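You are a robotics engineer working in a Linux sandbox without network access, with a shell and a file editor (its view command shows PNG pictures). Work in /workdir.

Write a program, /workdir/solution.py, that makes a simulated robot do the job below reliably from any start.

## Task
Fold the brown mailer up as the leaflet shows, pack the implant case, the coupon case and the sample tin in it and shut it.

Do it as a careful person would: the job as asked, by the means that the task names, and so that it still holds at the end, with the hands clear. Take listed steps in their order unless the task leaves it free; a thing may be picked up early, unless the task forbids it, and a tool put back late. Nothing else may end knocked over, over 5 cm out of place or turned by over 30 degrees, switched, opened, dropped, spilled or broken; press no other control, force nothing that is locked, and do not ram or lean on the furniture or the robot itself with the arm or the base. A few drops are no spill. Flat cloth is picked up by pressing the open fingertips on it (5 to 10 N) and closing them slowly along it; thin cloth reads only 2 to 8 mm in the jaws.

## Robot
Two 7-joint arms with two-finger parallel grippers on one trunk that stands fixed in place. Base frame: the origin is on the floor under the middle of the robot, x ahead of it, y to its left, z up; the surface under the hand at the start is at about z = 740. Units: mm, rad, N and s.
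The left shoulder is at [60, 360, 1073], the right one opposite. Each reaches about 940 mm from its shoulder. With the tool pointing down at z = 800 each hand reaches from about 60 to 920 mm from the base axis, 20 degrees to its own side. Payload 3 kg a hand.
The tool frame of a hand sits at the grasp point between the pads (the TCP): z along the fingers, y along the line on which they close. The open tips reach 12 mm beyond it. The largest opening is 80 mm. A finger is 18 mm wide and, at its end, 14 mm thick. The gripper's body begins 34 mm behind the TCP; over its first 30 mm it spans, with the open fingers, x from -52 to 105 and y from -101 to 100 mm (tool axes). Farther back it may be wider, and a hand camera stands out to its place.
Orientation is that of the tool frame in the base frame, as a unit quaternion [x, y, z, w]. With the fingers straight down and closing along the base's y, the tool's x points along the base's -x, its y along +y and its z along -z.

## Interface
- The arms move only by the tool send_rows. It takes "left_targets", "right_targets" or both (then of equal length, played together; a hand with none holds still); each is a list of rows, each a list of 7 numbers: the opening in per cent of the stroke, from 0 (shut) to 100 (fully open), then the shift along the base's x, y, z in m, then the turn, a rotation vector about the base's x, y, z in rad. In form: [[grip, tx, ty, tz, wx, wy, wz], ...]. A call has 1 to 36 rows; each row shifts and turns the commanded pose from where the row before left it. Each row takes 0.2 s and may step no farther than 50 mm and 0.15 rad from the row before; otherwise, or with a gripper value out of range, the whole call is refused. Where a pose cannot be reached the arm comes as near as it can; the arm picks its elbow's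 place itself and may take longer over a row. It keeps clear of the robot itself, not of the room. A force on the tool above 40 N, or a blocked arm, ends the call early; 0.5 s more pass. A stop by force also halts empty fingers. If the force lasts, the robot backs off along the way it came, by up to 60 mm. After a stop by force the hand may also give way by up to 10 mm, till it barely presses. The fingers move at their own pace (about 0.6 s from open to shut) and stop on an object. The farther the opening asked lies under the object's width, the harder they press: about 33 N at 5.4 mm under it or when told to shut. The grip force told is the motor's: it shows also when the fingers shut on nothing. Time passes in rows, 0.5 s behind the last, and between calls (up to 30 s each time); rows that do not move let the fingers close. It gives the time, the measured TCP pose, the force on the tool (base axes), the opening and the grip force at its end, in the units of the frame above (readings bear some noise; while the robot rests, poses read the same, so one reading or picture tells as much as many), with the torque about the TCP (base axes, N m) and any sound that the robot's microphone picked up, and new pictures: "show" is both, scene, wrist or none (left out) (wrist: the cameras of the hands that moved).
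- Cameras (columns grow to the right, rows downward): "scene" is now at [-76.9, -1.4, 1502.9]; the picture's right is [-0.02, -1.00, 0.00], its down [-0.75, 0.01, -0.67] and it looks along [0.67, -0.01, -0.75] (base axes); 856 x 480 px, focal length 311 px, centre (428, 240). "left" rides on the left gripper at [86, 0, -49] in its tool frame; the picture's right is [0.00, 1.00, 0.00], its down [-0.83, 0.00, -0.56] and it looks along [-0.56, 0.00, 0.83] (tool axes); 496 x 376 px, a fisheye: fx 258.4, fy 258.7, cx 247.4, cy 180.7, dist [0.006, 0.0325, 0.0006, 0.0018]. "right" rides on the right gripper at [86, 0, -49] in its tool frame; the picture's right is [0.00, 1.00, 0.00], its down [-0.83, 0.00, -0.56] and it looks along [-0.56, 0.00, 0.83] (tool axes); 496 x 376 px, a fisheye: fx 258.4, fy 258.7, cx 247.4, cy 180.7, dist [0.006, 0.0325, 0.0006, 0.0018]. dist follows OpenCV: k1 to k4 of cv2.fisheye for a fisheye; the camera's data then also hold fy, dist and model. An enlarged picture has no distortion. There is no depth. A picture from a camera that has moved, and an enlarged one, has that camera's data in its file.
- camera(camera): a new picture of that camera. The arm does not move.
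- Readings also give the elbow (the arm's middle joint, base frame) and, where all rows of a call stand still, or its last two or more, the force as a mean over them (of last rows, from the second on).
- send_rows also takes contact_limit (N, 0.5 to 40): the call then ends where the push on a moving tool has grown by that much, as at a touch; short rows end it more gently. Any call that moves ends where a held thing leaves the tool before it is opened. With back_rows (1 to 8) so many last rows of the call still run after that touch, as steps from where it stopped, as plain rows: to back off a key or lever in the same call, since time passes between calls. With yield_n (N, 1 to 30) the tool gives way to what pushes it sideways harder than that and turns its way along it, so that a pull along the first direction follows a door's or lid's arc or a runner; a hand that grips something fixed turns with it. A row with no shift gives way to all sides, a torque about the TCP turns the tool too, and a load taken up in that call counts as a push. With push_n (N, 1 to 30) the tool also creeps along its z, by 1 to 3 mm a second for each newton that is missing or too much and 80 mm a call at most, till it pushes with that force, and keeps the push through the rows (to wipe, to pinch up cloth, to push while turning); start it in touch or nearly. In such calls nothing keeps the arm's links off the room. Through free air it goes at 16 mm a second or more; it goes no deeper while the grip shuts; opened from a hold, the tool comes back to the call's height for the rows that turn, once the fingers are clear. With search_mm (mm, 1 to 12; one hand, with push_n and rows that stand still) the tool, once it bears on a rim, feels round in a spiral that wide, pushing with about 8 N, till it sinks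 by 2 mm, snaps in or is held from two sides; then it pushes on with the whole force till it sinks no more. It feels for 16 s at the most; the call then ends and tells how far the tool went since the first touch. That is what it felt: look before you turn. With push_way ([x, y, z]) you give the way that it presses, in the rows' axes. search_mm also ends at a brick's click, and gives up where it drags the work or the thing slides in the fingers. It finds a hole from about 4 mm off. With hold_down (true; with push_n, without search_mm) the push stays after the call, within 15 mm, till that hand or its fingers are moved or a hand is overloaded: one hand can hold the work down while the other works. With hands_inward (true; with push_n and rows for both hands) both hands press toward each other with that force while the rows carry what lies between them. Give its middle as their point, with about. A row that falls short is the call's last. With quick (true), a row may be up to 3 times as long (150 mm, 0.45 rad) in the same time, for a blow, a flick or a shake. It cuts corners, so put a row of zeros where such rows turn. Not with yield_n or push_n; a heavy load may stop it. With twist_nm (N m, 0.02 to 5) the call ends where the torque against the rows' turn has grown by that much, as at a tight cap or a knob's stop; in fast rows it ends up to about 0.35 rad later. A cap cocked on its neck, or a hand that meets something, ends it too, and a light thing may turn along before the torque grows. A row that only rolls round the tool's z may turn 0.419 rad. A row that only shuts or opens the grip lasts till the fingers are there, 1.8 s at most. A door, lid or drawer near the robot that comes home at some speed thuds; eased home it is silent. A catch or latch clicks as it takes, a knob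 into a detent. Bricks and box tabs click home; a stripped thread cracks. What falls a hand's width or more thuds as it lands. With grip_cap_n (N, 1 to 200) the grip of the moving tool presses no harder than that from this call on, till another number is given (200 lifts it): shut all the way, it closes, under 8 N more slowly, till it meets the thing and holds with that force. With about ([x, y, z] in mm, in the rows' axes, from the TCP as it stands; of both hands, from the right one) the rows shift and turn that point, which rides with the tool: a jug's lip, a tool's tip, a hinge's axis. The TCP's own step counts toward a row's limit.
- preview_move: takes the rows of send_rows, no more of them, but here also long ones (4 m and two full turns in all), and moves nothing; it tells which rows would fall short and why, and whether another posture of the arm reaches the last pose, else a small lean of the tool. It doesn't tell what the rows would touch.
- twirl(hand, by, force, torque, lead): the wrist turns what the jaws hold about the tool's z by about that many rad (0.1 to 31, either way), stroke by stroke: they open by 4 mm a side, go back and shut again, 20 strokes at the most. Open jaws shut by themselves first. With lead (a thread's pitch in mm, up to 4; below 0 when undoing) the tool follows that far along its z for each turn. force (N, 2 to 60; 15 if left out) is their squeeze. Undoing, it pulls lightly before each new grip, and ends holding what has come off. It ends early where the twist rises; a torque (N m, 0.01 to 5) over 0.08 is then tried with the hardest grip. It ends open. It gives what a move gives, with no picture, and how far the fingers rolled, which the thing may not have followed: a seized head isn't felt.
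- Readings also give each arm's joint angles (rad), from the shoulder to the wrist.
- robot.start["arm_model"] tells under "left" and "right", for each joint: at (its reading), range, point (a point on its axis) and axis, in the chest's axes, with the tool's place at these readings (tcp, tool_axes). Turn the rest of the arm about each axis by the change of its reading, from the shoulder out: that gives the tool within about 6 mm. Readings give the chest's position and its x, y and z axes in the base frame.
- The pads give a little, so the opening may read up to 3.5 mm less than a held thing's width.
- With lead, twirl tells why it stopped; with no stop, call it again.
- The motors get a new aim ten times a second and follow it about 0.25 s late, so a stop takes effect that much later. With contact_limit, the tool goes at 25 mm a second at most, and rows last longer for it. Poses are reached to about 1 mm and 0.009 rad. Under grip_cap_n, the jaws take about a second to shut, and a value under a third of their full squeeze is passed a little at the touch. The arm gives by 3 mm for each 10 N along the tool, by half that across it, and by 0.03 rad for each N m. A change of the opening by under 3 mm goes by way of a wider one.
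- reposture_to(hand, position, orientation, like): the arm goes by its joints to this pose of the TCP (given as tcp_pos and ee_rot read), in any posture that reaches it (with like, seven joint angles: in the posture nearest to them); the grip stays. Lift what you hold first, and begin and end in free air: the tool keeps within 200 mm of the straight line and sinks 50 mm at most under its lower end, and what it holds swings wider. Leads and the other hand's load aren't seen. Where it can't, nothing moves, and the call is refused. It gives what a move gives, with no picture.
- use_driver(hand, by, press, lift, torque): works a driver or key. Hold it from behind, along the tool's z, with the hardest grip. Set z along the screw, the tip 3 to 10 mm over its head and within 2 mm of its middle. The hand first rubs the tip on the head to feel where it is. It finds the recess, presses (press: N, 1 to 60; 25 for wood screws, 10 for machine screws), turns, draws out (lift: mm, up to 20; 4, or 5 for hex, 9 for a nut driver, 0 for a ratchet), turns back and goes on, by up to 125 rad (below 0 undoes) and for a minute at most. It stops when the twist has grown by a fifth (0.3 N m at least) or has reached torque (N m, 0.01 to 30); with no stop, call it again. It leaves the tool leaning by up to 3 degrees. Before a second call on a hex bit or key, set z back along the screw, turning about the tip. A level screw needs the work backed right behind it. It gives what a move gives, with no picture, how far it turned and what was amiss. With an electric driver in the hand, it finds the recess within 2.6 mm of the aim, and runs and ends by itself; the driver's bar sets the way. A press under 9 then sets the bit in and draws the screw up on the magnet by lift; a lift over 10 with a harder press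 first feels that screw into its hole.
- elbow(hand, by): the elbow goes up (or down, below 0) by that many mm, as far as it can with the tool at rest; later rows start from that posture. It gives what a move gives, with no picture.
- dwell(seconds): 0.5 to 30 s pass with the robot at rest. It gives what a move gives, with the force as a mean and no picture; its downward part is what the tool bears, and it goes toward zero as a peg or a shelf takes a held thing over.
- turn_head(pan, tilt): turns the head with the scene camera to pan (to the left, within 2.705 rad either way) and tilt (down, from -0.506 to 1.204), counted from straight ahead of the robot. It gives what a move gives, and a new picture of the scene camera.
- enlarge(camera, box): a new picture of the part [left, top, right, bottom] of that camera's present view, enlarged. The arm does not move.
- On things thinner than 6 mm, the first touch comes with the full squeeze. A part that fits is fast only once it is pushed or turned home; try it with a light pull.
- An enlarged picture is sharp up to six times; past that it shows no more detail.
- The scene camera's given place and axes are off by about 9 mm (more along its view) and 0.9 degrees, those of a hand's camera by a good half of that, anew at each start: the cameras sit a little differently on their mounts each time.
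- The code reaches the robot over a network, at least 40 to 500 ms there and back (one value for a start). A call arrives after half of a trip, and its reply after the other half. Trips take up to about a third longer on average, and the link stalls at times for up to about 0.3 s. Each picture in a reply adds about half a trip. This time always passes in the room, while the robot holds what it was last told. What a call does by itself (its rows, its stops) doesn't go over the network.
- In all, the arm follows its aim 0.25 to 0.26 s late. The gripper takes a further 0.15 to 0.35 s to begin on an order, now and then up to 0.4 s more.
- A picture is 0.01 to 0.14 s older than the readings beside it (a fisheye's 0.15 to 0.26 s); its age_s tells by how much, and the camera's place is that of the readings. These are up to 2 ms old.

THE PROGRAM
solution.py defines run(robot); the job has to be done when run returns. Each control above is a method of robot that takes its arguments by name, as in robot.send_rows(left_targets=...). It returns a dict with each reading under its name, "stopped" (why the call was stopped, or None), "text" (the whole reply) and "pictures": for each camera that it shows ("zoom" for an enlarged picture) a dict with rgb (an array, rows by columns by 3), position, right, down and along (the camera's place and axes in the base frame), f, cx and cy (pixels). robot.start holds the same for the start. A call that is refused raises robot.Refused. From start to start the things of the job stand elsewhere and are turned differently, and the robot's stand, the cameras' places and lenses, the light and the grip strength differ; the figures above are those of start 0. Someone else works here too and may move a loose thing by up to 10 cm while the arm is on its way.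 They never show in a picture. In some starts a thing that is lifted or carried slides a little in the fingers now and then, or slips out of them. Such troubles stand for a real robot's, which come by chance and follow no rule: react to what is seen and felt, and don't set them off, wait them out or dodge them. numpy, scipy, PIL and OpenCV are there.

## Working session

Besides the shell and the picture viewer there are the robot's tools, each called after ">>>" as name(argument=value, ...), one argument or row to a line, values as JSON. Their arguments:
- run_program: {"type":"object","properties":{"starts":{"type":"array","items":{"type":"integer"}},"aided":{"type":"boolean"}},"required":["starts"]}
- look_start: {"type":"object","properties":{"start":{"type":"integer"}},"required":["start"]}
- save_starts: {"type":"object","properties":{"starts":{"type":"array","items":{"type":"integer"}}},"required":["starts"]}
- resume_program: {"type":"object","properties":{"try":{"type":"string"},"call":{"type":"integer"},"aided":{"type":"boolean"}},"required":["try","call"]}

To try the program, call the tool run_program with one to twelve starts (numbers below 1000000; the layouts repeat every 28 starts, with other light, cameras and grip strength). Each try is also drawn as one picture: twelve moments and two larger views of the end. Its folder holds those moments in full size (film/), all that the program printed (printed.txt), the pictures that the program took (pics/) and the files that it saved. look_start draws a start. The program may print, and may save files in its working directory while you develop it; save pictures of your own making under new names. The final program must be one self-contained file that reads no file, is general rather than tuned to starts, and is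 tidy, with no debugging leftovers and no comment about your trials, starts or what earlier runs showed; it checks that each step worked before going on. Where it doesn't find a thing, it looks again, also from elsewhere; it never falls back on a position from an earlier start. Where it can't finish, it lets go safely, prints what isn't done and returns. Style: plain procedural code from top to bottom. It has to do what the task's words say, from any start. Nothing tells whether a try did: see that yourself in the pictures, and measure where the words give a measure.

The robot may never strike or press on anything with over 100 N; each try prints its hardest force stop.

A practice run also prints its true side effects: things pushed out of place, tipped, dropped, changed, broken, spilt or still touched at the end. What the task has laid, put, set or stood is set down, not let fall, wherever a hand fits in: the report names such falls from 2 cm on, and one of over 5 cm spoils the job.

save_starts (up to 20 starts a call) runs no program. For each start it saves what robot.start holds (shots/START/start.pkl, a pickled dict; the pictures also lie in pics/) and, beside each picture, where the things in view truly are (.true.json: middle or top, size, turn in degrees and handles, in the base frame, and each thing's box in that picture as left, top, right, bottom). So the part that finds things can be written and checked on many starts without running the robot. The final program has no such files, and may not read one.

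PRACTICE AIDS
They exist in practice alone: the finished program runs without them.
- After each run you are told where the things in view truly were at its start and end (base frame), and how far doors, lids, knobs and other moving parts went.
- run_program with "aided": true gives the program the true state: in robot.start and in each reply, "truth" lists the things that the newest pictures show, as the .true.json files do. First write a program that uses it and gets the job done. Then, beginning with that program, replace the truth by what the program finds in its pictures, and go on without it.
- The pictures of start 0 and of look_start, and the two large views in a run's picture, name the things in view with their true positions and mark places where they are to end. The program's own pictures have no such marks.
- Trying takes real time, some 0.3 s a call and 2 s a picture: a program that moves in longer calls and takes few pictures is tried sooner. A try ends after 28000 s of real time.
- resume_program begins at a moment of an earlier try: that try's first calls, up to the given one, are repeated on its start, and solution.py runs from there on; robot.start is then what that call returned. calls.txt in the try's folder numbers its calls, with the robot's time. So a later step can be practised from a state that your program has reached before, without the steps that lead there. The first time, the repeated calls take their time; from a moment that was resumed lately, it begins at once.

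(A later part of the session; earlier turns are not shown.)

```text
truly, parts that move: brown mailer left inner wall turns from 90 (shut) to 0 (open) degrees: -0 at the start, -0 to -0 on the way, 0 at the end; brown mailer left wall top turns from 90 (shut) to 0 (open) degrees: -0 at the start, -0 to -0 on the way, 0 at the end; brown mailer left outer wall turns from 90 (shut) to 0 (open) degrees: -0 at the start, -0 to 0.2 on the way, 0 at the end; brown mailer left front ear turns from 90 (shut) to 0 (open) degrees: -0 at the start, -30.2 to 0.4 on the way, -12.3 at the end; brown mailer left back ear turns from 90 (shut) to 0 (open) degrees: 0 at the start, 0 to 0.2 on the way, 0.2 at the end; brown mailer right lid wing turns from 90 (shut) to 0 (open) degrees: 0 at the start, 0 to 0 on the way, 0 at the end; brown mailer front wall turns from 90 (shut) to 0 (open) degrees: 0 at the start, -6.3 to 149.8 on the way, 87.6 at the end; brown mailer left lid wing turns from 90 (shut) to 0 (open) degrees: 0 at the start, 0 to 0.2 on the way, 0.2 at the end
Not done: I could not fold the back wall (dev stop), nor do the steps after it.

start 113: the program ran to its end; ended at 323 s after 175 calls; force stops 0; side effects: none; picture: runs/116_start113/film.png
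truly, at the start (base frame, mm): brown mailer middle [415.0, 44.0, 741.0], turned -87.0 degrees; implant case middle [334.0, 316.0, 749.0], turned 72.0 degrees; brown mailer inside top [419.0, 45.0, 743.0], turned -87.0 degrees; coupon case middle [433.0, -270.0, 748.0], turned 51.0 degrees; sample tin middle [537.0, -147.0, 749.0], turned -161.0 degrees; brown mailer right inner wall middle [425.0, -158.0, 741.0], turned to -0.0 degrees (shut 90.0, open 0.0); brown mailer right wall top middle [424.0, -121.0, 741.0], turned to -0.0 degrees (shut 90.0, open 0.0); brown mailer right back ear middle [505.0, -64.0, 741.0], turned to 0.0 degrees (shut 90.0, open 0.0); brown mailer right outer wall middle [422.0, -83.0, 741.0], turned to -0.0 degrees (shut 90.0, open 0.0); brown mailer right lid wing middle [590.0, -54.0, 741.0], turned to 0.0 degrees (shut 90.0, open 0.0); brown mailer right front ear middle [336.0, -72.0, 741.0], turned to -0.0 degrees (shut 90.0, open 0.0); brown mailer left lid wing middle [579.0, 160.0, 741.0], turned to 0.0 degrees (shut 90.0, open 0.0); brown mailer left back ear middle [494.0, 161.0, 741.0], turned to 0.0 degrees (shut 90.0, open 0.0); brown mailer back wall middle [501.0, 49.0, 741.0], turned to -0.0 degrees (shut 90.0, open 0.0); brown mailer lid middle [585.0, 53.0, 741.0], turned to -0.0 degrees (shut 90.0, open 0.0); brown mailer tuck flap middle [666.0, 57.0, 741.0], turned to -0.0 degrees (shut 90.0, open 0.0)
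truly, at the end (base frame, mm): brown mailer middle [331.0, -10.0, 742.0], turned -89.0 degrees; implant case middle [388.0, 437.0, 749.0], turned 0.0 degrees; brown mailer inside top [335.0, -10.0, 743.0], turned -89.0 degrees; coupon case middle [431.0, -376.0, 748.0], turned 0.0 degrees; sample tin middle [588.0, -315.0, 749.0], turned -162.0 degrees; brown mailer right inner wall middle [334.0, -213.0, 742.0], turned to -0.0 degrees (shut 90.0, open 0.0); brown mailer right lid wing middle [472.0, -116.0, 820.0], turned to 0.1 degrees (shut 90.0, open 0.0); brown mailer left inner wall middle [328.0, 192.0, 742.0], turned to -0.0 degrees (shut 90.0, open 0.0); brown mailer left lid wing middle [470.0, 99.0, 820.0], turned to 0.0 degrees (shut 90.0, open 0.0); brown mailer right wall top middle [333.0, -176.0, 742.0], turned to 0.6 degrees (shut 90.0, open 0.0); brown mailer right back ear middle [408.0, -122.0, 764.0], turned to 1.3 degrees (shut 90.0, open 0.0); brown mailer left wall top middle [329.0, 155.0, 742.0], turned to -0.0 degrees (shut 90.0, open 0.0); brown mailer left back ear middle [406.0, 103.0, 763.0], turned to 0.1 degrees (shut 90.0, open 0.0); brown mailer right outer wall middle [333.0, -138.0, 742.0], turned to -0.0 degrees (shut 90.0, open 0.0); brown mailer right front ear middle [274.0, -123.0, 774.0], turned to -15.5 degrees (shut 90.0, open 0.0); brown mailer left outer wall middle [329.0, 117.0, 742.0], turned to 0.0 degrees (shut 90.0, open 0.0)
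truly, parts that move: brown mailer right inner wall turns from 90 (shut) to 0 (open) degrees: -0 at the start, -0 to -0 on the way, -0 at the end; brown mailer right wall top turns from 90 (shut) to 0 (open) degrees: -0 at the start, -0 to 1.6 on the way, 0.6 at the end; brown mailer right back ear turns from 90 (shut) to 0 (open) degrees: 0 at the start, 0 to 2 on the way, 1.3 at the end; brown mailer right outer wall turns from 90 (shut) to 0 (open) degrees: -0 at the start, -0.1 to 3.7 on the way, -0 at the end; brown mailer right lid wing turns from 90 (shut) to 0 (open) degrees: 0 at the start, 0 to 0.1 on the way, 0.1 at the end; brown mailer right front ear turns from 90 (shut) to 0 (open) degrees: -0 at the start, -32.5 to 1 on the way, -15.5 at the end; brown mailer left lid wing turns from 90 (shut) to 0 (open) degrees: 0 at the start, 0 to 0 on the way, 0 at the end; brown mailer left back ear turns from 90 (shut) to 0 (open) degrees: 0 at the start, 0 to 0.2 on the way, 0.1 at the end
Not done: I could not fold the back wall (dev stop), nor do the steps after it.

start 112: the program ran to its end; ended at 345 s after 142 calls; force stops 0; side effects: none; picture: runs/116_start112/film.png
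truly, at the start (base frame, mm): brown mailer middle [606.0, -51.0, 741.0], turned -137.0 degrees; implant case middle [514.0, 335.0, 749.0], turned -148.0 degrees; brown mailer inside top [608.0, -54.0, 743.0], turned -137.0 degrees; coupon case middle [526.0, -368.0, 748.0], turned -28.0 degrees; sample tin middle [550.0, -275.0, 749.0], turned -90.0 degrees; brown mailer right inner wall middle [457.0, -189.0, 741.0], turned to -0.0 degrees (shut 90.0, open 0.0); brown mailer right wall top middle [484.0, -164.0, 741.0], turned to -0.0 degrees (shut 90.0, open 0.0); brown mailer right outer wall middle [512.0, -138.0, 741.0], turned to -0.0 degrees (shut 90.0, open 0.0); brown mailer right back ear middle [580.0, -190.0, 741.0], turned to 0.0 degrees (shut 90.0, open 0.0); brown mailer left front ear middle [631.0, 87.0, 741.0], turned to -0.0 degrees (shut 90.0, open 0.0); brown mailer left inner wall middle [754.0, 86.0, 741.0], turned to -0.0 degrees (shut 90.0, open 0.0); brown mailer left wall top middle [727.0, 61.0, 741.0], turned to -0.0 degrees (shut 90.0, open 0.0); brown mailer left outer wall middle [699.0, 36.0, 741.0], turned to -0.0 degrees (shut 90.0, open 0.0); brown mailer right lid wing middle [642.0, -249.0, 741.0], turned to 0.0 degrees (shut 90.0, open 0.0); brown mailer right front ear middle [465.0, -66.0, 741.0], turned to -0.0 degrees (shut 90.0, open 0.0); brown mailer front wall middle [547.0, 11.0, 741.0], turned to 0.0 degrees (shut 90.0, open 0.0)
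truly, at the end (base frame, mm): brown mailer middle [476.0, 48.0, 742.0], turned -92.0 degrees; implant case middle [643.0, 346.0, 749.0], turned 180.0 degrees; brown mailer inside top [480.0, 48.0, 743.0], turned -92.0 degrees; coupon case middle [526.0, -368.0, 748.0], turned -28.0 degrees; sample tin middle [645.0, -360.0, 749.0], turned -90.0 degrees; brown mailer left inner wall middle [483.0, 251.0, 742.0], turned to 0.0 degrees (shut 90.0, open 0.0); brown mailer left wall top middle [482.0, 214.0, 742.0], turned to 0.0 degrees (shut 90.0, open 0.0); brown mailer left front ear middle [422.0, 162.0, 774.0], turned to -16.4 degrees (shut 90.0, open 0.0); brown mailer left outer wall middle [481.0, 176.0, 742.0], turned to 0.0 degrees (shut 90.0, open 0.0); brown mailer right inner wall middle [469.0, -155.0, 742.0], turned to -0.0 degrees (shut 90.0, open 0.0); brown mailer left back ear middle [556.0, 158.0, 763.0], turned to 0.1 degrees (shut 90.0, open 0.0); brown mailer left lid wing middle [620.0, 151.0, 820.0], turned to 0.1 degrees (shut 90.0, open 0.0); brown mailer right wall top middle [471.0, -118.0, 742.0], turned to 1.2 degrees (shut 90.0, open 0.0); brown mailer right front ear middle [414.0, -62.0, 774.0], turned to -16.4 degrees (shut 90.0, open 0.0); brown mailer right outer wall middle [472.0, -80.0, 741.0], turned to -0.0 degrees (shut 90.0, open 0.0); brown mailer front wall middle [424.0, 50.0, 776.0], turned to 89.1 degrees (shut 90.0, open 0.0)
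truly, parts that move: brown mailer right inner wall turns from 90 (shut) to 0 (open) degrees: -0 at the start, -0 to -0 on the way, -0 at the end; brown mailer right wall top turns from 90 (shut) to 0 (open) degrees: -0 at the start, -0 to 2.7 on the way, 1.2 at the end; brown mailer right outer wall turns from 90 (shut) to 0 (open) degrees: -0 at the start, -0.2 to 2.5 on the way, -0 at the end; brown mailer right back ear turns from 90 (shut) to 0 (open) degrees: 0 at the start, 0 to 1.4 on the way, 1.3 at the end; brown mailer left front ear turns from 90 (shut) to 0 (open) degrees: -0 at the start, -36.6 to 1.3 on the way, -16.4 at the end; brown mailer left inner wall turns from 90 (shut) to 0 (open) degrees: -0 at the start, -0 to -0 on the way, 0 at the end; brown mailer left wall top turns from 90 (shut) to 0 (open) degrees: -0 at the start, -0 to -0 on the way, 0 at the end; brown mailer left outer wall turns from 90 (shut) to 0 (open) degrees: -0 at the start, -0 to 0.1 on the way, 0 at the end
Not done: I could not fold the back wall (dev stop), nor do the steps after it.

start 92: the program ran to its end; ended at 233 s after 120 calls; force stops 0; side effects: none; picture: runs/116_start92/film.png
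truly, at the start (base frame, mm): brown mailer middle [459.0, -10.0, 741.0], turned -156.0 degrees; implant case middle [421.0, 263.0, 749.0], turned 39.0 degrees; brown mailer inside top [461.0, -14.0, 743.0], turned -156.0 degrees; coupon case middle [446.0, -279.0, 748.0], turned -149.0 degrees; sample tin middle [590.0, -348.0, 749.0], turned -152.0 degrees; brown mailer tuck flap middle [561.0, -240.0, 741.0], turned to -0.0 degrees (shut 90.0, open 0.0); brown mailer lid middle [529.0, -166.0, 741.0], turned to -0.0 degrees (shut 90.0, open 0.0); brown mailer right lid wing middle [430.0, -209.0, 741.0], turned to 0.0 degrees (shut 90.0, open 0.0); brown mailer left lid wing middle [626.0, -122.0, 741.0], turned to 0.0 degrees (shut 90.0, open 0.0); brown mailer back wall middle [494.0, -89.0, 741.0], turned to -0.0 degrees (shut 90.0, open 0.0); brown mailer left inner wall middle [645.0, 72.0, 741.0], turned to -0.0 degrees (shut 90.0, open 0.0); brown mailer left wall top middle [611.0, 57.0, 741.0], turned to -0.0 degrees (shut 90.0, open 0.0); brown mailer right back ear middle [391.0, -133.0, 741.0], turned to 0.0 degrees (shut 90.0, open 0.0); brown mailer left front ear middle [528.0, 113.0, 741.0], turned to -0.0 degrees (shut 90.0, open 0.0); brown mailer left outer wall middle [576.0, 42.0, 741.0], turned to -0.0 degrees (shut 90.0, open 0.0); brown mailer left back ear middle [597.0, -42.0, 741.0], turned to 0.0 degrees (shut 90.0, open 0.0)
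truly, at the end (base frame, mm): brown mailer middle [373.0, -2.0, 742.0], turned -90.0 degrees; implant case middle [428.0, 375.0, 749.0], turned -1.0 degrees; brown mailer inside top [377.0, -2.0, 743.0], turned -90.0 degrees; coupon case middle [449.0, -391.0, 748.0], turned 179.0 degrees; sample tin middle [590.0, -348.0, 749.0], turned -152.0 degrees; brown mailer right inner wall middle [372.0, -205.0, 742.0], turned to -0.0 degrees (shut 90.0, open 0.0); brown mailer left inner wall middle [374.0, 201.0, 742.0], turned to -0.0 degrees (shut 90.0, open 0.0); brown mailer right lid wing middle [513.0, -110.0, 819.0], turned to 0.0 degrees (shut 90.0, open 0.0); brown mailer right wall top middle [372.0, -168.0, 742.0], turned to 0.9 degrees (shut 90.0, open 0.0); brown mailer left wall top middle [374.0, 164.0, 742.0], turned to 0.0 degrees (shut 90.0, open 0.0); brown mailer left lid wing middle [514.0, 105.0, 819.0], turned to 0.0 degrees (shut 90.0, open 0.0); brown mailer right back ear middle [449.0, -115.0, 763.0], turned to 1.0 degrees (shut 90.0, open 0.0); brown mailer left back ear middle [450.0, 111.0, 763.0], turned to 0.0 degrees (shut 90.0, open 0.0); brown mailer right outer wall middle [372.0, -130.0, 742.0], turned to -0.0 degrees (shut 90.0, open 0.0); brown mailer left outer wall middle [374.0, 126.0, 742.0], turned to 0.0 degrees (shut 90.0, open 0.0); brown mailer right front ear middle [314.0, -114.0, 774.0], turned to -10.9 degrees (shut 90.0, open 0.0)
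truly, parts that move: brown mailer tuck flap turns from 90 (shut) to 0 (open) degrees: -0 at the start, -0 to 4.1 on the way, 1.4 at the end; brown mailer lid turns from 90 (shut) to 0 (open) degrees: -0 at the start, -0.6 to 11.6 on the way, 0.8 at the end; brown mailer right lid wing turns from 90 (shut) to 0 (open) degrees: 0 at the start, 0 to 0 on the way, 0 at the end; brown mailer left lid wing turns from 90 (shut) to 0 (open) degrees: 0 at the start, 0 to 0 on the way, 0 at the end; brown mailer back wall turns from 90 (shut) to 0 (open) degrees: -0 at the start, -2 to 98 on the way, 40.6 at the end; brown mailer left inner wall turns from 90 (shut) to 0 (open) degrees: -0 at the start, -0 to -0 on the way, -0 at the end; brown mailer left wall top turns from 90 (shut) to 0 (open) degrees: -0 at the start, -0 to -0 on the way, 0 at the end; brown mailer right back ear turns from 90 (shut) to 0 (open) degrees: 0 at the start, 0 to 1.1 on the way, 1 at the end
Not done: I could not fold the back wall (dev stop), nor do the steps after it.

start 95: the program ran to its end; ended at 228 s after 119 calls; force stops 0; side effects: none; picture: runs/116_start95/film.png
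truly, at the start (base frame, mm): brown mailer middle [456.0, 42.0, 741.0], turned -64.0 degrees; implant case middle [470.0, 527.0, 749.0], turned -106.0 degrees; brown mailer inside top [460.0, 44.0, 743.0], turned -64.0 degrees; coupon case middle [683.0, -86.0, 748.0], turned -38.0 degrees; sample tin middle [449.0, -285.0, 749.0], turned -56.0 degrees; brown mailer left lid wing middle [561.0, 213.0, 741.0], turned to 0.0 degrees (shut 90.0, open 0.0); brown mailer left back ear middle [482.0, 180.0, 741.0], turned to 0.0 degrees (shut 90.0, open 0.0); brown mailer left inner wall middle [367.0, 224.0, 741.0], turned to -0.0 degrees (shut 90.0, open 0.0); brown mailer left wall top middle [383.0, 191.0, 741.0], turned to -0.0 degrees (shut 90.0, open 0.0); brown mailer left outer wall middle [400.0, 157.0, 741.0], turned to -0.0 degrees (shut 90.0, open 0.0); brown mailer right inner wall middle [546.0, -140.0, 741.0], turned to -0.0 degrees (shut 90.0, open 0.0); brown mailer lid middle [609.0, 117.0, 741.0], turned to -0.0 degrees (shut 90.0, open 0.0); brown mailer back wall middle [534.0, 80.0, 741.0], turned to -0.0 degrees (shut 90.0, open 0.0); brown mailer right wall top middle [530.0, -107.0, 741.0], turned to -0.0 degrees (shut 90.0, open 0.0); brown mailer tuck flap middle [682.0, 153.0, 741.0], turned to -0.0 degrees (shut 90.0, open 0.0); brown mailer left front ear middle [331.0, 106.0, 741.0], turned to -0.0 degrees (shut 90.0, open 0.0)
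truly, at the end (base frame, mm): brown mailer middle [426.0, 21.0, 742.0], turned -90.0 degrees; implant case middle [470.0, 527.0, 749.0], turned -106.0 degrees; brown mailer inside top [430.0, 21.0, 743.0], turned -90.0 degrees; coupon case middle [675.0, -314.0, 748.0], turned -179.0 degrees; sample tin middle [457.0, -376.0, 749.0], turned -56.0 degrees; brown mailer left inner wall middle [425.0, 223.0, 742.0], turned to -0.0 degrees (shut 90.0, open 0.0); brown mailer left wall top middle [425.0, 186.0, 742.0], turned to 0.0 degrees (shut 90.0, open 0.0); brown mailer right inner wall middle [427.0, -182.0, 742.0], turned to -0.0 degrees (shut 90.0, open 0.0); brown mailer left lid wing middle [566.0, 129.0, 820.0], turned to 0.2 degrees (shut 90.0, open 0.0); brown mailer left front ear middle [367.0, 132.0, 774.0], turned to -10.5 degrees (shut 90.0, open 0.0); brown mailer left outer wall middle [425.0, 149.0, 742.0], turned to 0.0 degrees (shut 90.0, open 0.0); brown mailer left back ear middle [501.0, 134.0, 763.0], turned to 0.8 degrees (shut 90.0, open 0.0); brown mailer right wall top middle [427.0, -145.0, 742.0], turned to 1.3 degrees (shut 90.0, open 0.0); brown mailer right front ear middle [369.0, -92.0, 774.0], turned to -10.5 degrees (shut 90.0, open 0.0); brown mailer right lid wing middle [567.0, -86.0, 820.0], turned to 0.0 degrees (shut 90.0, open 0.0); brown mailer right outer wall middle [427.0, -107.0, 741.0], turned to -0.0 degrees (shut 90.0, open 0.0)
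truly, parts that move: brown mailer left lid wing turns from 90 (shut) to 0 (open) degrees: 0 at the start, 0 to 0.2 on the way, 0.2 at the end; brown mailer left back ear turns from 90 (shut) to 0 (open) degrees: 0 at the start, 0 to 0.9 on the way, 0.8 at the end; brown mailer left inner wall turns from 90 (shut) to 0 (open) degrees: -0 at the start, -0 to -0 on the way, -0 at the end; brown mailer left wall top turns from 90 (shut) to 0 (open) degrees: -0 at the start, -0 to -0 on the way, 0 at the end; brown mailer left outer wall turns from 90 (shut) to 0 (open) degrees: -0 at the start, -0 to 0.1 on the way, 0 at the end; brown mailer right inner wall turns from 90 (shut) to 0 (open) degrees: -0 at the start, -0 to -0 on the way, -0 at the end; brown mailer lid turns from 90 (shut) to 0 (open) degrees: -0 at the start, -0.5 to 11.1 on the way, 0.8 at the end; brown mailer back wall turns from 90 (shut) to 0 (open) degrees: -0 at the start, -1.9 to 98.3 on the way, 41 at the end
Not done: I could not fold the back wall (dev stop), nor do the steps after it.

start 123: the program ran to its end; ended at 248 s after 119 calls; force stops 0; side effects: none; picture: runs/116_start123/film.png
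truly, at the start (base frame, mm): brown mailer middle [456.0, 42.0, 741.0], turned -64.0 degrees; implant case middle [470.0, 528.0, 749.0], turned -105.0 degrees; brown mailer inside top [460.0, 44.0, 743.0], turned -64.0 degrees; coupon case middle [683.0, -86.0, 748.0], turned -38.0 degrees; sample tin middle [450.0, -285.0, 749.0], turned -56.0 degrees; brown mailer left lid wing middle [561.0, 214.0, 741.0], turned to 0.0 degrees (shut 90.0, open 0.0); brown mailer tuck flap middle [682.0, 153.0, 741.0], turned to -0.0 degrees (shut 90.0, open 0.0); brown mailer left back ear middle [482.0, 181.0, 741.0], turned to 0.0 degrees (shut 90.0, open 0.0); brown mailer lid middle [609.0, 118.0, 741.0], turned to -0.0 degrees (shut 90.0, open 0.0); brown mailer back wall middle [534.0, 80.0, 741.0], turned to -0.0 degrees (shut 90.0, open 0.0); brown mailer left wall top middle [383.0, 191.0, 741.0], turned to -0.0 degrees (shut 90.0, open 0.0); brown mailer left outer wall middle [400.0, 157.0, 741.0], turned to -0.0 degrees (shut 90.0, open 0.0); brown mailer left inner wall middle [367.0, 224.0, 741.0], turned to -0.0 degrees (shut 90.0, open 0.0); brown mailer right inner wall middle [546.0, -140.0, 741.0], turned to -0.0 degrees (shut 90.0, open 0.0); brown mailer right wall top middle [530.0, -107.0, 741.0], turned to -0.0 degrees (shut 90.0, open 0.0); brown mailer right lid wing middle [656.0, 21.0, 741.0], turned to 0.0 degrees (shut 90.0, open 0.0)
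truly, at the end (base frame, mm): brown mailer middle [424.0, 23.0, 742.0], turned -90.0 degrees; implant case middle [470.0, 528.0, 749.0], turned -105.0 degrees; brown mailer inside top [428.0, 23.0, 743.0], turned -90.0 degrees; coupon case middle [675.0, -316.0, 748.0], turned -180.0 degrees; sample tin middle [454.0, -390.0, 749.0], turned -56.0 degrees; brown mailer left inner wall middle [423.0, 225.0, 742.0], turned to -0.0 degrees (shut 90.0, open 0.0); brown mailer left wall top middle [424.0, 188.0, 742.0], turned to 0.0 degrees (shut 90.0, open 0.0); brown mailer right inner wall middle [424.0, -180.0, 742.0], turned to -0.0 degrees (shut 90.0, open 0.0); brown mailer left lid wing middle [566.0, 130.0, 817.0], turned to 0.1 degrees (shut 90.0, open 0.0); brown mailer left front ear middle [366.0, 135.0, 774.0], turned to -12.1 degrees (shut 90.0, open 0.0); brown mailer left outer wall middle [424.0, 151.0, 742.0], turned to 0.0 degrees (shut 90.0, open 0.0); brown mailer left back ear middle [501.0, 135.0, 762.0], turned to 0.3 degrees (shut 90.0, open 0.0); brown mailer right wall top middle [424.0, -143.0, 742.0], turned to 0.7 degrees (shut 90.0, open 0.0); brown mailer right front ear middle [366.0, -90.0, 774.0], turned to -12.1 degrees (shut 90.0, open 0.0); brown mailer right lid wing middle [566.0, -85.0, 817.0], turned to 0.0 degrees (shut 90.0, open 0.0); brown mailer right outer wall middle [424.0, -105.0, 742.0], turned to -0.0 degrees (shut 90.0, open 0.0)
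truly, parts that move: brown mailer left lid wing turns from 90 (shut) to 0 (open) degrees: 0 at the start, 0 to 0.1 on the way, 0.1 at the end; brown mailer tuck flap turns from 90 (shut) to 0 (open) degrees: -0 at the start, -0 to 3.9 on the way, 1.4 at the end; brown mailer left back ear turns from 90 (shut) to 0 (open) degrees: 0 at the start, 0 to 0.5 on the way, 0.3 at the end; brown mailer lid turns from 90 (shut) to 0 (open) degrees: -0 at the start, -0.1 to 11.1 on the way, 0.8 at the end; brown mailer back wall turns from 90 (shut) to 0 (open) degrees: -0 at the start, -1.2 to 94 on the way, 39.3 at the end; brown mailer left wall top turns from 90 (shut) to 0 (open) degrees: -0 at the start, -0 to -0 on the way, 0 at the end; brown mailer left outer wall turns from 90 (shut) to 0 (open) degrees: -0 at the start, -0.1 to 0.2 on the way, 0 at the end; brown mailer left inner wall turns from 90 (shut) to 0 (open) degrees: -0 at the start, -0 to -0 on the way, -0 at the end
Not done: I could not fold the back wall (dev stop), nor do the steps after it.

start 116: the program ran to its end; ended at 305 s after 140 calls; force stops 0; side effects: none; picture: runs/116_start116/film.png
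truly, at the start (base frame, mm): brown mailer middle [414.0, 40.0, 741.0], turned -64.0 degrees; implant case middle [417.0, 318.0, 749.0], turned -158.0 degrees; brown mailer inside top [418.0, 41.0, 743.0], turned -64.0 degrees; coupon case middle [356.0, -284.0, 748.0], turned 89.0 degrees; sample tin middle [401.0, -400.0, 749.0], turned -127.0 degrees; brown mailer tuck flap middle [640.0, 149.0, 741.0], turned to -0.0 degrees (shut 90.0, open 0.0); brown mailer left lid wing middle [520.0, 210.0, 741.0], turned to 0.0 degrees (shut 90.0, open 0.0); brown mailer lid middle [568.0, 114.0, 741.0], turned to -0.0 degrees (shut 90.0, open 0.0); brown mailer left back ear middle [441.0, 178.0, 741.0], turned to 0.0 degrees (shut 90.0, open 0.0); brown mailer back wall middle [492.0, 77.0, 741.0], turned to -0.0 degrees (shut 90.0, open 0.0); brown mailer right lid wing middle [614.0, 17.0, 741.0], turned to 0.0 degrees (shut 90.0, open 0.0); brown mailer right inner wall middle [502.0, -143.0, 741.0], turned to -0.0 degrees (shut 90.0, open 0.0); leaflet middle [827.0, 6.0, 873.0], turned -96.0 degrees; brown mailer right back ear middle [539.0, -25.0, 741.0], turned to 0.0 degrees (shut 90.0, open 0.0); brown mailer left outer wall middle [358.0, 155.0, 741.0], turned to -0.0 degrees (shut 90.0, open 0.0); brown mailer right wall top middle [486.0, -110.0, 741.0], turned to -0.0 degrees (shut 90.0, open 0.0)
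truly, at the end (base frame, mm): brown mailer middle [328.0, -9.0, 742.0], turned -90.0 degrees; implant case middle [408.0, 436.0, 749.0], turned 180.0 degrees; brown mailer inside top [332.0, -9.0, 743.0], turned -90.0 degrees; coupon case middle [511.0, -343.0, 748.0], turned 1.0 degrees; sample tin middle [401.0, -400.0, 749.0], turned -127.0 degrees; brown mailer right inner wall middle [328.0, -212.0, 742.0], turned to -0.0 degrees (shut 90.0, open 0.0); brown mailer right lid wing middle [469.0, -117.0, 819.0], turned to 0.2 degrees (shut 90.0, open 0.0); brown mailer left inner wall middle [328.0, 193.0, 742.0], turned to -0.0 degrees (shut 90.0, open 0.0); brown mailer left lid wing middle [469.0, 98.0, 819.0], turned to 0.0 degrees (shut 90.0, open 0.0); brown mailer right wall top middle [328.0, -175.0, 742.0], turned to 0.8 degrees (shut 90.0, open 0.0); brown mailer right back ear middle [405.0, -122.0, 763.0], turned to 1.3 degrees (shut 90.0, open 0.0); brown mailer left wall top middle [328.0, 156.0, 742.0], turned to 0.0 degrees (shut 90.0, open 0.0); brown mailer left back ear middle [405.0, 103.0, 763.0], turned to 0.4 degrees (shut 90.0, open 0.0); brown mailer right outer wall middle [328.0, -137.0, 742.0], turned to -0.0 degrees (shut 90.0, open 0.0); brown mailer right front ear middle [271.0, -122.0, 774.0], turned to -12.0 degrees (shut 90.0, open 0.0); brown mailer left outer wall middle [328.0, 119.0, 742.0], turned to 0.0 degrees (shut 90.0, open 0.0)
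truly, parts that move: brown mailer tuck flap turns from 90 (shut) to 0 (open) degrees: -0 at the start, -0 to 3.7 on the way, 1.4 at the end; brown mailer left lid wing turns from 90 (shut) to 0 (open) degrees: 0 at the start, 0 to 0.1 on the way, 0 at the end; brown mailer lid turns from 90 (shut) to 0 (open) degrees: -0 at the start, -0.3 to 10.8 on the way, 0.8 at the end; brown mailer left back ear turns from 90 (shut) to 0 (open) degrees: 0 at the start, 0 to 1.3 on the way, 0.4 at the end; brown mailer back wall turns from 90 (shut) to 0 (open) degrees: -0 at the start, -1.7 to 94.9 on the way, 40.3 at the end; brown mailer right lid wing turns from 90 (shut) to 0 (open) degrees: 0 at the start, 0 to 0.2 on the way, 0.2 at the end; brown mailer right inner wall turns from 90 (shut) to 0 (open) degrees: -0 at the start, -0 to -0 on the way, -0 at the end; brown mailer right back ear turns from 90 (shut) to 0 (open) degrees: 0 at the start, 0 to 1.4 on the way, 1.3 at the end
Not done: I could not fold the back wall (dev stop), nor do the steps after it.

start 150: the program ran to its end; ended at 229 s after 119 calls; force stops 0; side effects: none; picture: runs/116_start150/film.png
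truly, at the start (base frame, mm): brown mailer middle [368.0, -82.0, 741.0], turned -82.0 degrees; implant case middle [515.0, 245.0, 749.0], turned 65.0 degrees; brown mailer inside top [372.0, -82.0, 743.0], turned -82.0 degrees; coupon case middle [310.0, -315.0, 748.0], turned 10.0 degrees; sample tin middle [475.0, -467.0, 749.0], turned -140.0 degrees; brown mailer tuck flap middle [617.0, -49.0, 741.0], turned to -0.0 degrees (shut 90.0, open 0.0); brown mailer left lid wing middle [523.0, 47.0, 741.0], turned to 0.0 degrees (shut 90.0, open 0.0); brown mailer lid middle [537.0, -60.0, 741.0], turned to -0.0 degrees (shut 90.0, open 0.0); brown mailer right inner wall middle [395.0, -283.0, 741.0], turned to -0.0 degrees (shut 90.0, open 0.0); brown mailer left back ear middle [437.0, 41.0, 741.0], turned to 0.0 degrees (shut 90.0, open 0.0); brown mailer back wall middle [454.0, -71.0, 741.0], turned to -0.0 degrees (shut 90.0, open 0.0); brown mailer right wall top middle [390.0, -247.0, 741.0], turned to -0.0 degrees (shut 90.0, open 0.0); brown mailer right lid wing middle [551.0, -166.0, 741.0], turned to 0.0 degrees (shut 90.0, open 0.0); brown mailer right back ear middle [467.0, -183.0, 741.0], turned to 0.0 degrees (shut 90.0, open 0.0); brown mailer right outer wall middle [385.0, -209.0, 741.0], turned to -0.0 degrees (shut 90.0, open 0.0); leaflet middle [791.0, -201.0, 873.0], turned -102.0 degrees
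truly, at the end (base frame, mm): brown mailer middle [324.0, -10.0, 742.0], turned -91.0 degrees; implant case middle [508.0, 360.0, 749.0], turned 0.0 degrees; brown mailer inside top [328.0, -10.0, 743.0], turned -91.0 degrees; coupon case middle [508.0, -346.0, 748.0], turned 0.0 degrees; sample tin middle [475.0, -467.0, 749.0], turned -140.0 degrees; brown mailer right lid wing middle [463.0, -120.0, 819.0], turned to 0.1 degrees (shut 90.0, open 0.0); brown mailer right inner wall middle [321.0, -213.0, 742.0], turned to 0.1 degrees (shut 90.0, open 0.0); brown mailer left inner wall middle [327.0, 192.0, 742.0], turned to -0.0 degrees (shut 90.0, open 0.0); brown mailer left lid wing middle [466.0, 95.0, 819.0], turned to 0.0 degrees (shut 90.0, open 0.0); brown mailer right wall top middle [322.0, -176.0, 742.0], turned to 0.8 degrees (shut 90.0, open 0.0); brown mailer right back ear middle [399.0, -124.0, 763.0], turned to 1.3 degrees (shut 90.0, open 0.0); brown mailer left wall top middle [326.0, 156.0, 742.0], turned to 0.0 degrees (shut 90.0, open 0.0); brown mailer left back ear middle [402.0, 101.0, 763.0], turned to 0.3 degrees (shut 90.0, open 0.0); brown mailer right outer wall middle [322.0, -138.0, 742.0], turned to -0.0 degrees (shut 90.0, open 0.0); brown mailer right front ear middle [265.0, -122.0, 774.0], turned to -11.3 degrees (shut 90.0, open 0.0); brown mailer left outer wall middle [326.0, 118.0, 742.0], turned to 0.0 degrees (shut 90.0, open 0.0)
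truly, parts that move: brown mailer tuck flap turns from 90 (shut) to 0 (open) degrees: -0 at the start, -0 to 4 on the way, 1.4 at the end; brown mailer left lid wing turns from 90 (shut) to 0 (open) degrees: 0 at the start, 0 to 0 on the way, 0 at the end; brown mailer lid turns from 90 (shut) to 0 (open) degrees: -0 at the start, -0.4 to 11.3 on the way, 0.8 at the end; brown mailer right inner wall turns from 90 (shut) to 0 (open) degrees: -0 at the start, -0 to 0.1 on the way, 0.1 at the end; brown mailer left back ear turns from 90 (shut) to 0 (open) degrees: 0 at the start, 0 to 0.3 on the way, 0.3 at the end; brown mailer back wall turns from 90 (shut) to 0 (open) degrees: -0 at the start, -1.8 to 97.8 on the way, 40.7 at the end; brown mailer right wall top turns from 90 (shut) to 0 (open) degrees: -0 at the start, -0 to 2 on the way, 0.8 at the end; brown mailer right lid wing turns from 90 (shut) to 0 (open) degrees: 0 at the start, 0 to 0.1 on the way, 0.1 at the end
Not done: I could not fold the back wall (dev stop), nor do the steps after it.
```

```bash
cd /workdir && W=170 ./sm 116 2 | grep -v -e 'set_down' -e '^== step [2456]' | cut -c1-170; W=240 ./lg 116_start122 3 5 | grep -B3 -A3 -i 'stopped'
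```

```text
#### runs/116_start112
 share 0.84/390 at 606 -52 -137 err u-0.9 v-0.7 yaw0.2 
#61 push_blank:1130  > ["stopped in row 11 (right hand): the force on the tool changed by as much as was asked; the commanded pose now lies on the row's line, as far alon
 share 0.85/432 at 528 13 -109 err u-0.4 v-0.6 yaw0.4 
 share 0.82/255 at 474 47 -91 err u-0.4 v0.5 yaw-0.1 
 share 0.80/256 at 472 48 -91 err u-0.7 v0.6 yaw-0.2 
 share 0.85/417 at 472 49 -91 err u-0.2 v0.5 yaw-0.2 
== step 3 start the back crease call 93 
 share 0.85/417 at 472 49 -91 err u-0.2 v0.5 yaw-0.2 
#95 reposture_to REFUSED it found no way there; nothing moved
 share 0.91/231 at 473 49 -91 err u-0.1 v0.8 yaw-0.1 B=20/21
 share 0.85/317 at 473 49 -91 err u-0.2 v0.3 yaw-0.1 B=20/21
 share 0.84/305 at 479 49 -92 err u-0.1 v0.3 yaw0.1 F=89/93 B=20/21 eFL=-16/0 eFR=-16/0
 share 0.84/394 at 478 48 -92 err u-0.5 v-0.5 yaw-0.0 F=89/93 B=42/43 eFL=-16/0 eFR=-16/0
#### runs/116_start113
 share 0.87/415 at 415 45 -87 err u1.0 v-0.0 yaw0.4 
#78 push_blank:1130  > ["stopped in row 11 (left hand): the force on the tool changed by as much as was asked; the commanded pose now lies on the row's line, as far along
 share 0.87/411 at 394 32 -86 err u1.0 v0.5 yaw0.2 
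#97 push_blank:1130  > ["stopped in row 12 (left hand): the force on the tool changed by as much as was asked; the commanded pose now lies on the row's line, as far along
 share 0.86/420 at 371 17 -86 err u0.4 v0.9 yaw0.8 
 share 0.81/168 at 327 -9 -89 err u1.5 v1.1 yaw0.4 
 share 0.85/416 at 327 -9 -89 err u1.0 v0.8 yaw0.2 
== step 3 start the back crease call 127 
 share 0.86/418 at 327 -9 -89 err u1.0 v0.8 yaw0.2 
 share 0.88/307 at 327 -10 -89 err u1.3 v0.5 yaw-0.1 B=20/19
 share 0.84/374 at 327 -10 -89 err u1.2 v0.7 yaw0.0 B=19/20
 share 0.80/324 at 332 -10 -90 err u0.4 v0.6 yaw0.1 F=88/91 B=19/20 eFL=-16/0 eFR=-16/0
 share 0.84/398 at 332 -10 -90 err u0.4 v-0.1 yaw0.7 F=88/91 B=42/44 eFL=-16/0 eFR=-16/0
#### runs/116_start116
 share 0.85/441 at 414 40 -65 err u-0.3 v0.0 yaw0.5 
#60 push_blank:1130  > ["stopped in row 8 (left hand): the force on the tool changed by as much as was asked; the commanded pose now lies on the row's line, as far along 
 share 0.86/428 at 374 14 -76 err u0.1 v-0.5 yaw-0.1 
 share 0.82/180 at 327 -9 -89 err u0.6 v0.8 yaw0.0 
 share 0.82/179 at 325 -10 -90 err u-0.1 v1.0 yaw0.6 
 share 0.85/422 at 325 -10 -89 err u-0.2 v0.8 yaw0.5 
== step 3 start the back crease call 92 
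 share 0.85/421 at 325 -10 -89 err u-0.2 v0.8 yaw0.5 
 share 0.88/312 at 325 -10 -89 err u0.3 v0.3 yaw0.4 B=20/20
 share 0.82/381 at 325 -10 -89 err u0.3 v0.3 yaw0.5 B=20/20
 share 0.79/334 at 332 -10 -91 err u-0.7 v0.5 yaw-0.1 F=88/89 B=20/20 eFL=-12/0 eFR=-12/0
 share 0.83/411 at 330 -9 -90 err u-0.4 v-0.1 yaw0.4 F=88/89 B=41/41 Lid=1/4 eFL=-12/0 eFR=-12/0
#### runs/116_start121
 share 0.84/395 at 425 163 -115 err u1.2 v0.2 yaw0.3 
 share 0.85/437 at 395 113 -105 err u0.9 v0.3 yaw0.1 
 share 0.84/224 at 330 -9 -92 err u0.7 v1.4 yaw0.4 
 share 0.83/208 at 322 -10 -90 err u0.5 v0.7 yaw-0.2 
 share 0.85/418 at 322 -9 -90 err u1.2 v0.7 yaw-0.1 
== step 3 start the back crease call 93 
 share 0.85/420 at 322 -9 -90 err u1.2 v0.7 yaw-0.1 
 share 0.88/304 at 323 -9 -90 err u0.9 v0.8 yaw0.0 B=20/20
 share 0.82/378 at 323 -9 -90 err u1.0 v0.7 yaw0.0 B=19/20
 share 0.80/322 at 330 -9 -91 err u0.7 v-0.0 yaw0.5 F=88/90 B=19/20 eFL=-12/0 eFR=-12/0
 share 0.83/402 at 329 -9 -91 err u1.0 v-0.2 yaw0.1 F=88/90 B=42/43 Lid=1/3 eFL=-12/0 eFR=-12/0
#### runs/116_start122
 share 0.85/438 at 369 -82 -83 err u-0.4 v-1.0 yaw0.8 
#60 push_blank:1130  > ['stopped in row 7 (right hand): the force on the tool passed its limit at 40 N (the readings are from after the stop); the commanded pose is now t
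 share 0.85/423 at 345 -36 -86 err u-0.1 v-0.8 yaw0.5 
#77 <genexpr>:1123  > ['stopped in row 3 (right hand): the force on the tool passed its limit at 40 N (the readings are from after the stop); the commanded pose is now th
 share 0.85/423 at 345 -36 -86 err u-0.2 v-0.8 yaw0.5 
 share 0.86/223 at 331 -9 -88 err u0.6 v-0.5 yaw0.3 
 share 0.85/219 at 323 -10 -90 err u0.7 v0.1 yaw0.9 
 share 0.86/413 at 323 -11 -90 err u0.3 v-0.9 yaw0.8 
== step 3 start the back crease call 108 
 share 0.86/413 at 323 -11 -90 err u0.3 v-1.0 yaw0.8 
 share 0.88/310 at 322 -11 -90 err u0.5 v-0.8 yaw0.0 B=19/18
 share 0.80/370 at 322 -11 -90 err u0.4 v-0.1 yaw0.1 B=19/19
 share 0.80/325 at 326 -11 -91 err u0.0 v-0.7 yaw0.6 F=88/89 B=19/19 eFL=-13/0 eFR=-13/0
 share 0.83/401 at 326 -11 -90 err u0.1 v-1.6 yaw0.4 F=88/89 B=42/42 Lid=1/3 eFL=-13/0 eFR=-13/0
#### runs/116_start123
 share 0.83/439 at 456 42 -64 err u0.3 v-0.4 yaw-0.4 
 share 0.88/190 at 425 23 -89 err u0.7 v0.2 yaw-0.3 
 share 0.88/185 at 421 22 -90 err u0.4 v-0.3 yaw0.0 
 share 0.86/421 at 421 22 -90 err u-0.1 v-0.2 yaw-0.2 
== step 3 start the back crease call 72 
 share 0.86/416 at 421 22 -90 err u-0.2 v-0.1 yaw-0.2 
 share 0.90/280 at 421 22 -90 err u-0.6 v-0.3 yaw-0.3 B=20/19
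 share 0.85/342 at 422 23 -89 err u-0.4 v-0.1 yaw0.4 B=20/20
 share 0.84/310 at 427 23 -91 err u0.1 v-0.5 yaw-0.4 F=87/92 B=20/19 eFL=-12/0 eFR=-12/0
 share 0.83/407 at 427 23 -90 err u-0.1 v-0.5 yaw0.2 F=87/93 B=40/40 Lid=1/4 eFL=-12/0 eFR=-12/0
#### runs/116_start150
 share 0.85/438 at 369 -82 -83 err u-0.1 v-1.0 yaw0.8 
 share 0.83/229 at 332 -9 -88 err u0.9 v0.0 yaw0.1 
 share 0.83/222 at 323 -10 -90 err u0.6 v0.0 yaw0.2 
 share 0.86/417 at 323 -10 -90 err u0.8 v-0.5 yaw0.2 
== step 3 start the back crease call 72 
 share 0.85/418 at 323 -10 -90 err u0.8 v-0.5 yaw0.2 
#81 start_back_wall:1181  > ['left hand out of reach, approached as far as the arm can: row 17 (row 17: the arm would meet the other arm; short by 4.0 mm and 0.0 rad)']
 share 0.88/306 at 323 -10 -90 err u1.1 v-0.9 yaw0.5 B=19/19
 share 0.82/384 at 323 -10 -91 err u1.1 v-0.7 yaw0.5 B=19/19
 share 0.80/336 at 328 -10 -92 err u0.2 v-1.3 yaw-0.2 F=86/89 B=19/19 eFL=-11/0 eFR=-11/0
 share 0.84/408 at 328 -10 -91 err u0.4 v-1.6 yaw0.4 F=86/89 B=41/42 Lid=1/3 eFL=-11/0 eFR=-11/0
#### runs/116_start88
 share 0.86/438 at 414 38 -64 err u-1.5 v0.3 yaw-0.1 
#60 push_blank:1130  > ["stopped in row 10 (left hand): the force on the tool changed by as much as was asked; the commanded pose now lies on the row's line, as far along
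 share 0.85/433 at 373 9 -75 err u-1.6 v-0.3 yaw-0.5 
 share 0.81/178 at 330 -12 -88 err u-2.7 v0.3 yaw-0.2 
 share 0.81/180 at 324 -10 -90 err u-2.2 v0.3 yaw-0.4 
 share 0.85/418 at 324 -10 -90 err u-2.2 v0.4 yaw-0.4 
== step 3 start the back crease call 92 
 share 0.85/417 at 324 -10 -90 err u-2.2 v0.3 yaw-0.4 
 share 0.88/304 at 323 -10 -90 err u-1.9 v0.3 yaw-0.3 B=20/19
 share 0.82/377 at 323 -10 -90 err u-2.4 v0.2 yaw-0.5 B=19/20
 share 0.79/321 at 328 -10 -91 err u-2.5 v-0.2 yaw-0.4 F=88/89 B=19/20 eFL=-14/0 eFR=-14/0
 share 0.84/383 at 328 -10 -90 err u-2.5 v-1.0 yaw-0.6 F=88/89 B=42/43 eFL=-14/0 eFR=-14/0
#### runs/116_start92
 share 0.85/445 at 460 -10 -156 err u1.1 v-0.4 yaw-0.0 
 share 0.87/253 at 379 -1 -92 err u-0.3 v-0.9 yaw-0.4 
 share 0.86/249 at 373 -1 -90 err u0.5 v-0.8 yaw-0.2 
 share 0.85/414 at 373 -1 -90 err u-0.3 v-0.7 yaw-0.2 
== step 3 start the back crease call 74 
 share 0.85/412 at 373 -1 -90 err u-0.3 v-0.7 yaw-0.2 
 share 0.90/290 at 373 -2 -90 err u-0.4 v-0.9 yaw-0.2 B=19/19
 share 0.83/357 at 373 -2 -90 err u-0.2 v-1.0 yaw-0.1 B=19/19
 share 0.82/307 at 377 -2 -91 err u0.2 v-1.0 yaw-0.2 F=86/90 B=19/19 eFL=-11/0 eFR=-11/0
 share 0.84/404 at 376 -2 -91 err u0.1 v-1.1 yaw-0.5 F=86/90 B=41/41 Lid=1/4 eFL=-11/0 eFR=-11/0
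#### runs/116_start95
 share 0.84/435 at 456 43 -64 err u0.5 v-0.3 yaw0.1 
 share 0.89/185 at 424 23 -89 err u1.1 v0.7 yaw-0.0 
 share 0.90/182 at 422 22 -90 err u0.2 v0.2 yaw0.7 
 share 0.87/417 at 421 22 -90 err u0.7 v0.5 yaw0.5 
== step 3 start the back crease call 72 
 share 0.86/420 at 422 22 -90 err u0.7 v0.5 yaw0.5 
 share 0.90/272 at 422 22 -89 err u0.6 v-0.2 yaw0.5 B=19/19
 share 0.87/333 at 423 21 -89 err u0.2 v-0.1 yaw0.1 B=19/19
 share 0.83/306 at 428 21 -90 err u0.4 v-0.1 yaw0.1 F=86/93 B=19/19 eFL=-11/0 eFR=-11/0
 share 0.85/413 at 428 21 -90 err u0.3 v0.2 yaw-0.0 F=86/93 B=41/42 Lid=1/3 eFL=-10/0 eFR=-10/0
```

```bash
cd /workdir && W=420 ./lg 116_start122 2 3 | grep -v item | sed -n '/#5[0-9] push_blank/,$p' | head -40; grep -E '^#(5[3-9]|60|7[0-9]) ' runs/116_start122/joints.txt; grep -c 'passed its limit' runs/1[01]*/log.txt | grep -v ':0'
```

```text
#53 push_blank:1122 |l [-154.5 72.5 8.4] F[-0.8 -0.6 -0.5] w0 |r [154. -74.6 9.3] F[0.2 -0.3 0.4] w0
#54 <genexpr>:1123 |l [-154.8 74.2 1.5] F[0.3 0.7 -0.2] w0 |r [154.7 -74.6 1.6] F[-0.1 -0.3 0.5] w0
#55 <genexpr>:1123 |l [-154.7 74.2 1.4] F[-0.6 -0.7 0.3] w0 |r [154.7 -74.5 1.7] F[0.5 0.9 0.5] w0
#56 <genexpr>:1123 |l [-154.7 74.2 1.4] F[-0.4 0.1 0.4] w0 |r [153.8 -74.4 1.8] F[0.1 0.4 -0.6] w0
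#57 <genexpr>:1123 |l [-148.6 69.3 1.7] F[-0. 1.3 0.1] w0 |r [147.1 -68.6 0.7] F[-0.3 0.3 -0.6] w0
#58 <genexpr>:1123 |l [-148.7 69.3 1.8] F[-0.6 1.2 0. ] w0 |r [147. -69.8 0.9] F[-0.2 0.6 -0.2] w0
#59 push_blank:1130 |l [-182.5 60.2 1.3] F[0.1 0.2 0.9] w0 |r [105.3 -96.7 1.5] F[0.2 -0.2 0.1] w0
#60 push_blank:1130 |l [-163.7 63.1 1. ] F[0.4 -0.3 -0.5] w0 |r [138.5 -76.1 0.3] F[-0.5 0.3 0. ] w0 > ['stopped in row 7 (right hand): the force on the tool passed its limit at 40 N (the readings are from after the stop); the commanded pose is now the me']
#61 push_blank:1138 |l [-149.5 70. 13. ] F[0.2 0.5 0.2] w0 |r [161.1 -62.7 12.2] F[0. 0.5 -0.8] w0
#62 push_blank:1140 |l [-149.5 70. 12.9] F[-0. -0.3 0.2] w0 |r [160.4 26.9 29.2] F[-0.5 0.2 -0.4] w0
 share 0.85/423 at 345 -36 -86 err u-0.1 v-0.8 yaw0.5 
#73 push_blank:1122 |l [-151. 76.4 6.2] F[-0.2 -0.2 0.4] w0 |r [155.6 -73.8 9. ] F[0. 0.5 -1.2] w0
#74 <genexpr>:1123 |l [-152. 75.4 0.2] F[0.8 0.9 0.4] w0 |r [155.7 -74.7 1.8] F[-0.5 -0.4 -0.7] w0
#75 <genexpr>:1123 |l [-151.9 75.3 1.6] F[-0.5 0.3 0.1] w0 |r [154.7 -74.8 1.9] F[-0.6 0.1 0.9] w0
#76 <genexpr>:1123 |l [-153.4 74.5 1.3] F[-0.9 -0.2 0.6] w0 |r [154.7 -74.9 1.9] F[-0.3 0.2 0.8] w0
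#77 <genexpr>:1123 |l [-148.4 68.8 2. ] F[-0.7 -0. 0.2] w0 |r [149.4 -69.4 0.3] F[-0.3 -0.1 0.2] w0 > ['stopped in row 3 (right hand): the force on the tool passed its limit at 40 N (the readings are from after the stop); the commanded pose is now the me']
#78 push_blank:1138 |l [-150.4 70.3 14.1] F[0.9 -0.6 0.6] w0 |r [151. -71.6 11.2] F[0.1 0.2 -0.2] w0
#79 push_blank:1140 |l [-150.2 70.5 14.5] F[-0.5 0. 0.2] w0 |r [151.6 17.1 28.3] F[0.3 0.6 0.4] w0
 share 0.85/423 at 345 -36 -86 err u-0.2 v-0.8 yaw0.5 
#90 push_blank:1122 |l [-151.7 75.9 8.3] F[0.8 -0.1 -0.4] w0 |r [155.1 -75.5 9.9] F[0.8 -0.1 -0.5] w0
#91 <genexpr>:1123 |l [-152.8 75.3 1.7] F[0.7 -0.2 0.1] w0 |r [154.3 -74.9 1.5] F[0.1 0.4 1.2] w0
#92 <genexpr>:1123 |l [-153.7 75.4 1.8] F[-0.9 0.8 -1. ] w0 |r [154.4 -75. 1.6] F[0.9 -0.3 1.1] w0
#93 <genexpr>:1123 |l [-153.7 75.4 1.8] F[1. 0.2 -0.5] w0 |r [154.3 -75. 1.6] F[-0.9 0.1 0.2] w0
#94 <genexpr>:1123 |l [-149. 69.5 1.4] F[-0.5 0.3 0.7] w0 |r [149.5 -69. 1.2] F[0.1 -0.7 0.6] w0
#95 <genexpr>:1123 |l [-148.9 69.7 1.3] F[-0.3 -0.6 -0.1] w0 |r [149.6 -68.9 1.2] F[0.4 -0.4 0.1] w0
#96 push_blank:1130 |l [-170.8 60.5 1.6] F[0.3 1.3 -0.1] w0 |r [116.1 -100. 0.8] F[-0.6 0.1 0.5] w0
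 share 0.86/223 at 331 -9 -88 err u0.6 v-0.5 yaw0.3 
#98 push_blank:1130 |l [-143.8 60.4 1.6] F[-0.1 -0.2 0.4] w0 |r [146.2 -95.2 0.2] F[0.5 -0.3 0. ] w0
 share 0.85/219 at 323 -10 -90 err u0.7 v0.1 yaw0.9 
#100 push_blank:1138 |l [-147.9 66. 12.7] F[-1. 0. -0.3] w0 |r [150. -83.8 12.4] F[-0. -0.1 0.3] w0
#101 push_blank:1140 |l [-148. 66.1 12.7] F[0.1 0.6 0.7] w0 |r [150.8 5.9 32. ] F[0.5 -0.1 0.2] w0
 share 0.86/413 at 323 -11 -90 err u0.3 v-0.9 yaw0.8 
== step 3 start the back crease call 108 real 117
#53 push_blank room 150 L [69, 28, -25, 140, 41, 17, -75] R [133, -26, -132, 163, -92, 19, -7]
#54 <genexpr> room 149 L [68, 30, -23, 140, 42, 17, -76] R [134, -28, -134, 162, -95, 20, -5]
#55 <genexpr> room 150 L [68, 30, -23, 140, 42, 17, -76] R [134, -28, -134, 162, -95, 20, -5]
#56 <genexpr> room 148 L [68, 30, -23, 140, 42, 17, -76] R [134, -28, -134, 162, -95, 20, -5]
#57 <genexpr> room 134 L [70, 30, -24, 139, 43, 17, -75] R [135, -30, -133, 160, -94, 21, -5]
#58 <genexpr> room 134 L [70, 30, -24, 139, 43, 17, -75] R [135, -30, -133, 161, -94, 21, -5]
#59 push_blank room 124 L [66, 27, -21, 145, 44, 13, -83] R [140, -32, -129, 162, -97, 24, 9]
#60 push_blank room 127 L [64, 26, -19, 147, 45, 12, -87] R [141, -33, -128, 162, -98, 25, 13]
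#71 approach room 362 L [85, -22, -51, 148, -23, 49, -34] R [31, -32, -38, 155, -24, 53, 12]
#72 approach room 202 L [85, -22, -51, 148, -23, 48, -34] R [88, -50, -61, 156, -48, 64, -29]
#73 push_blank room 128 L [72, 28, -28, 145, 51, 16, -88] R [132, -34, -122, 163, -96, 28, 7]
#74 <genexpr> room 128 L [71, 28, -27, 145, 52, 16, -89] R [134, -36, -124, 162, -98, 29, 9]
#75 <genexpr> room 127 L [71, 28, -27, 145, 52, 16, -89] R [134, -36, -124, 162, -98, 30, 9]
#76 <genexpr> room 127 L [71, 28, -27, 145, 52, 15, -89] R [134, -36, -124, 162, -98, 30, 9]
#77 <genexpr> room 116 L [72, 28, -27, 145, 52, 15, -88] R [135, -37, -125, 161, -97, 30, 9]
#78 push_blank room 123 L [74, 26, -29, 147, 49, 16, -86] R [133, -34, -122, 163, -94, 28, 7]
#79 push_blank room 123 L [74, 26, -30, 147, 49, 16, -86] R [131, -36, -118, 154, -78, 32, -12]
runs/101_start0/log.txt:2
runs/101_start11/log.txt:2
runs/101_start2/log.txt:5
runs/101_start3/log.txt:3
runs/101_start4/log.txt:5
runs/101_start5/log.txt:7
runs/101_start6/log.txt:5
runs/101_start8/log.txt:2
runs/107_start32/log.txt:1
runs/107_start33/log.txt:1
runs/107_start38/log.txt:1
runs/109_start40/log.txt:7
runs/109_start41/log.txt:1
runs/109_start59/log.txt:2
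runs/109_start65/log.txt:7
runs/110_start56/log.txt:1
runs/110_start58/log.txt:1
runs/111_start93/log.txt:1
runs/111_start95/log.txt:1
runs/116_start122/log.txt:2
```

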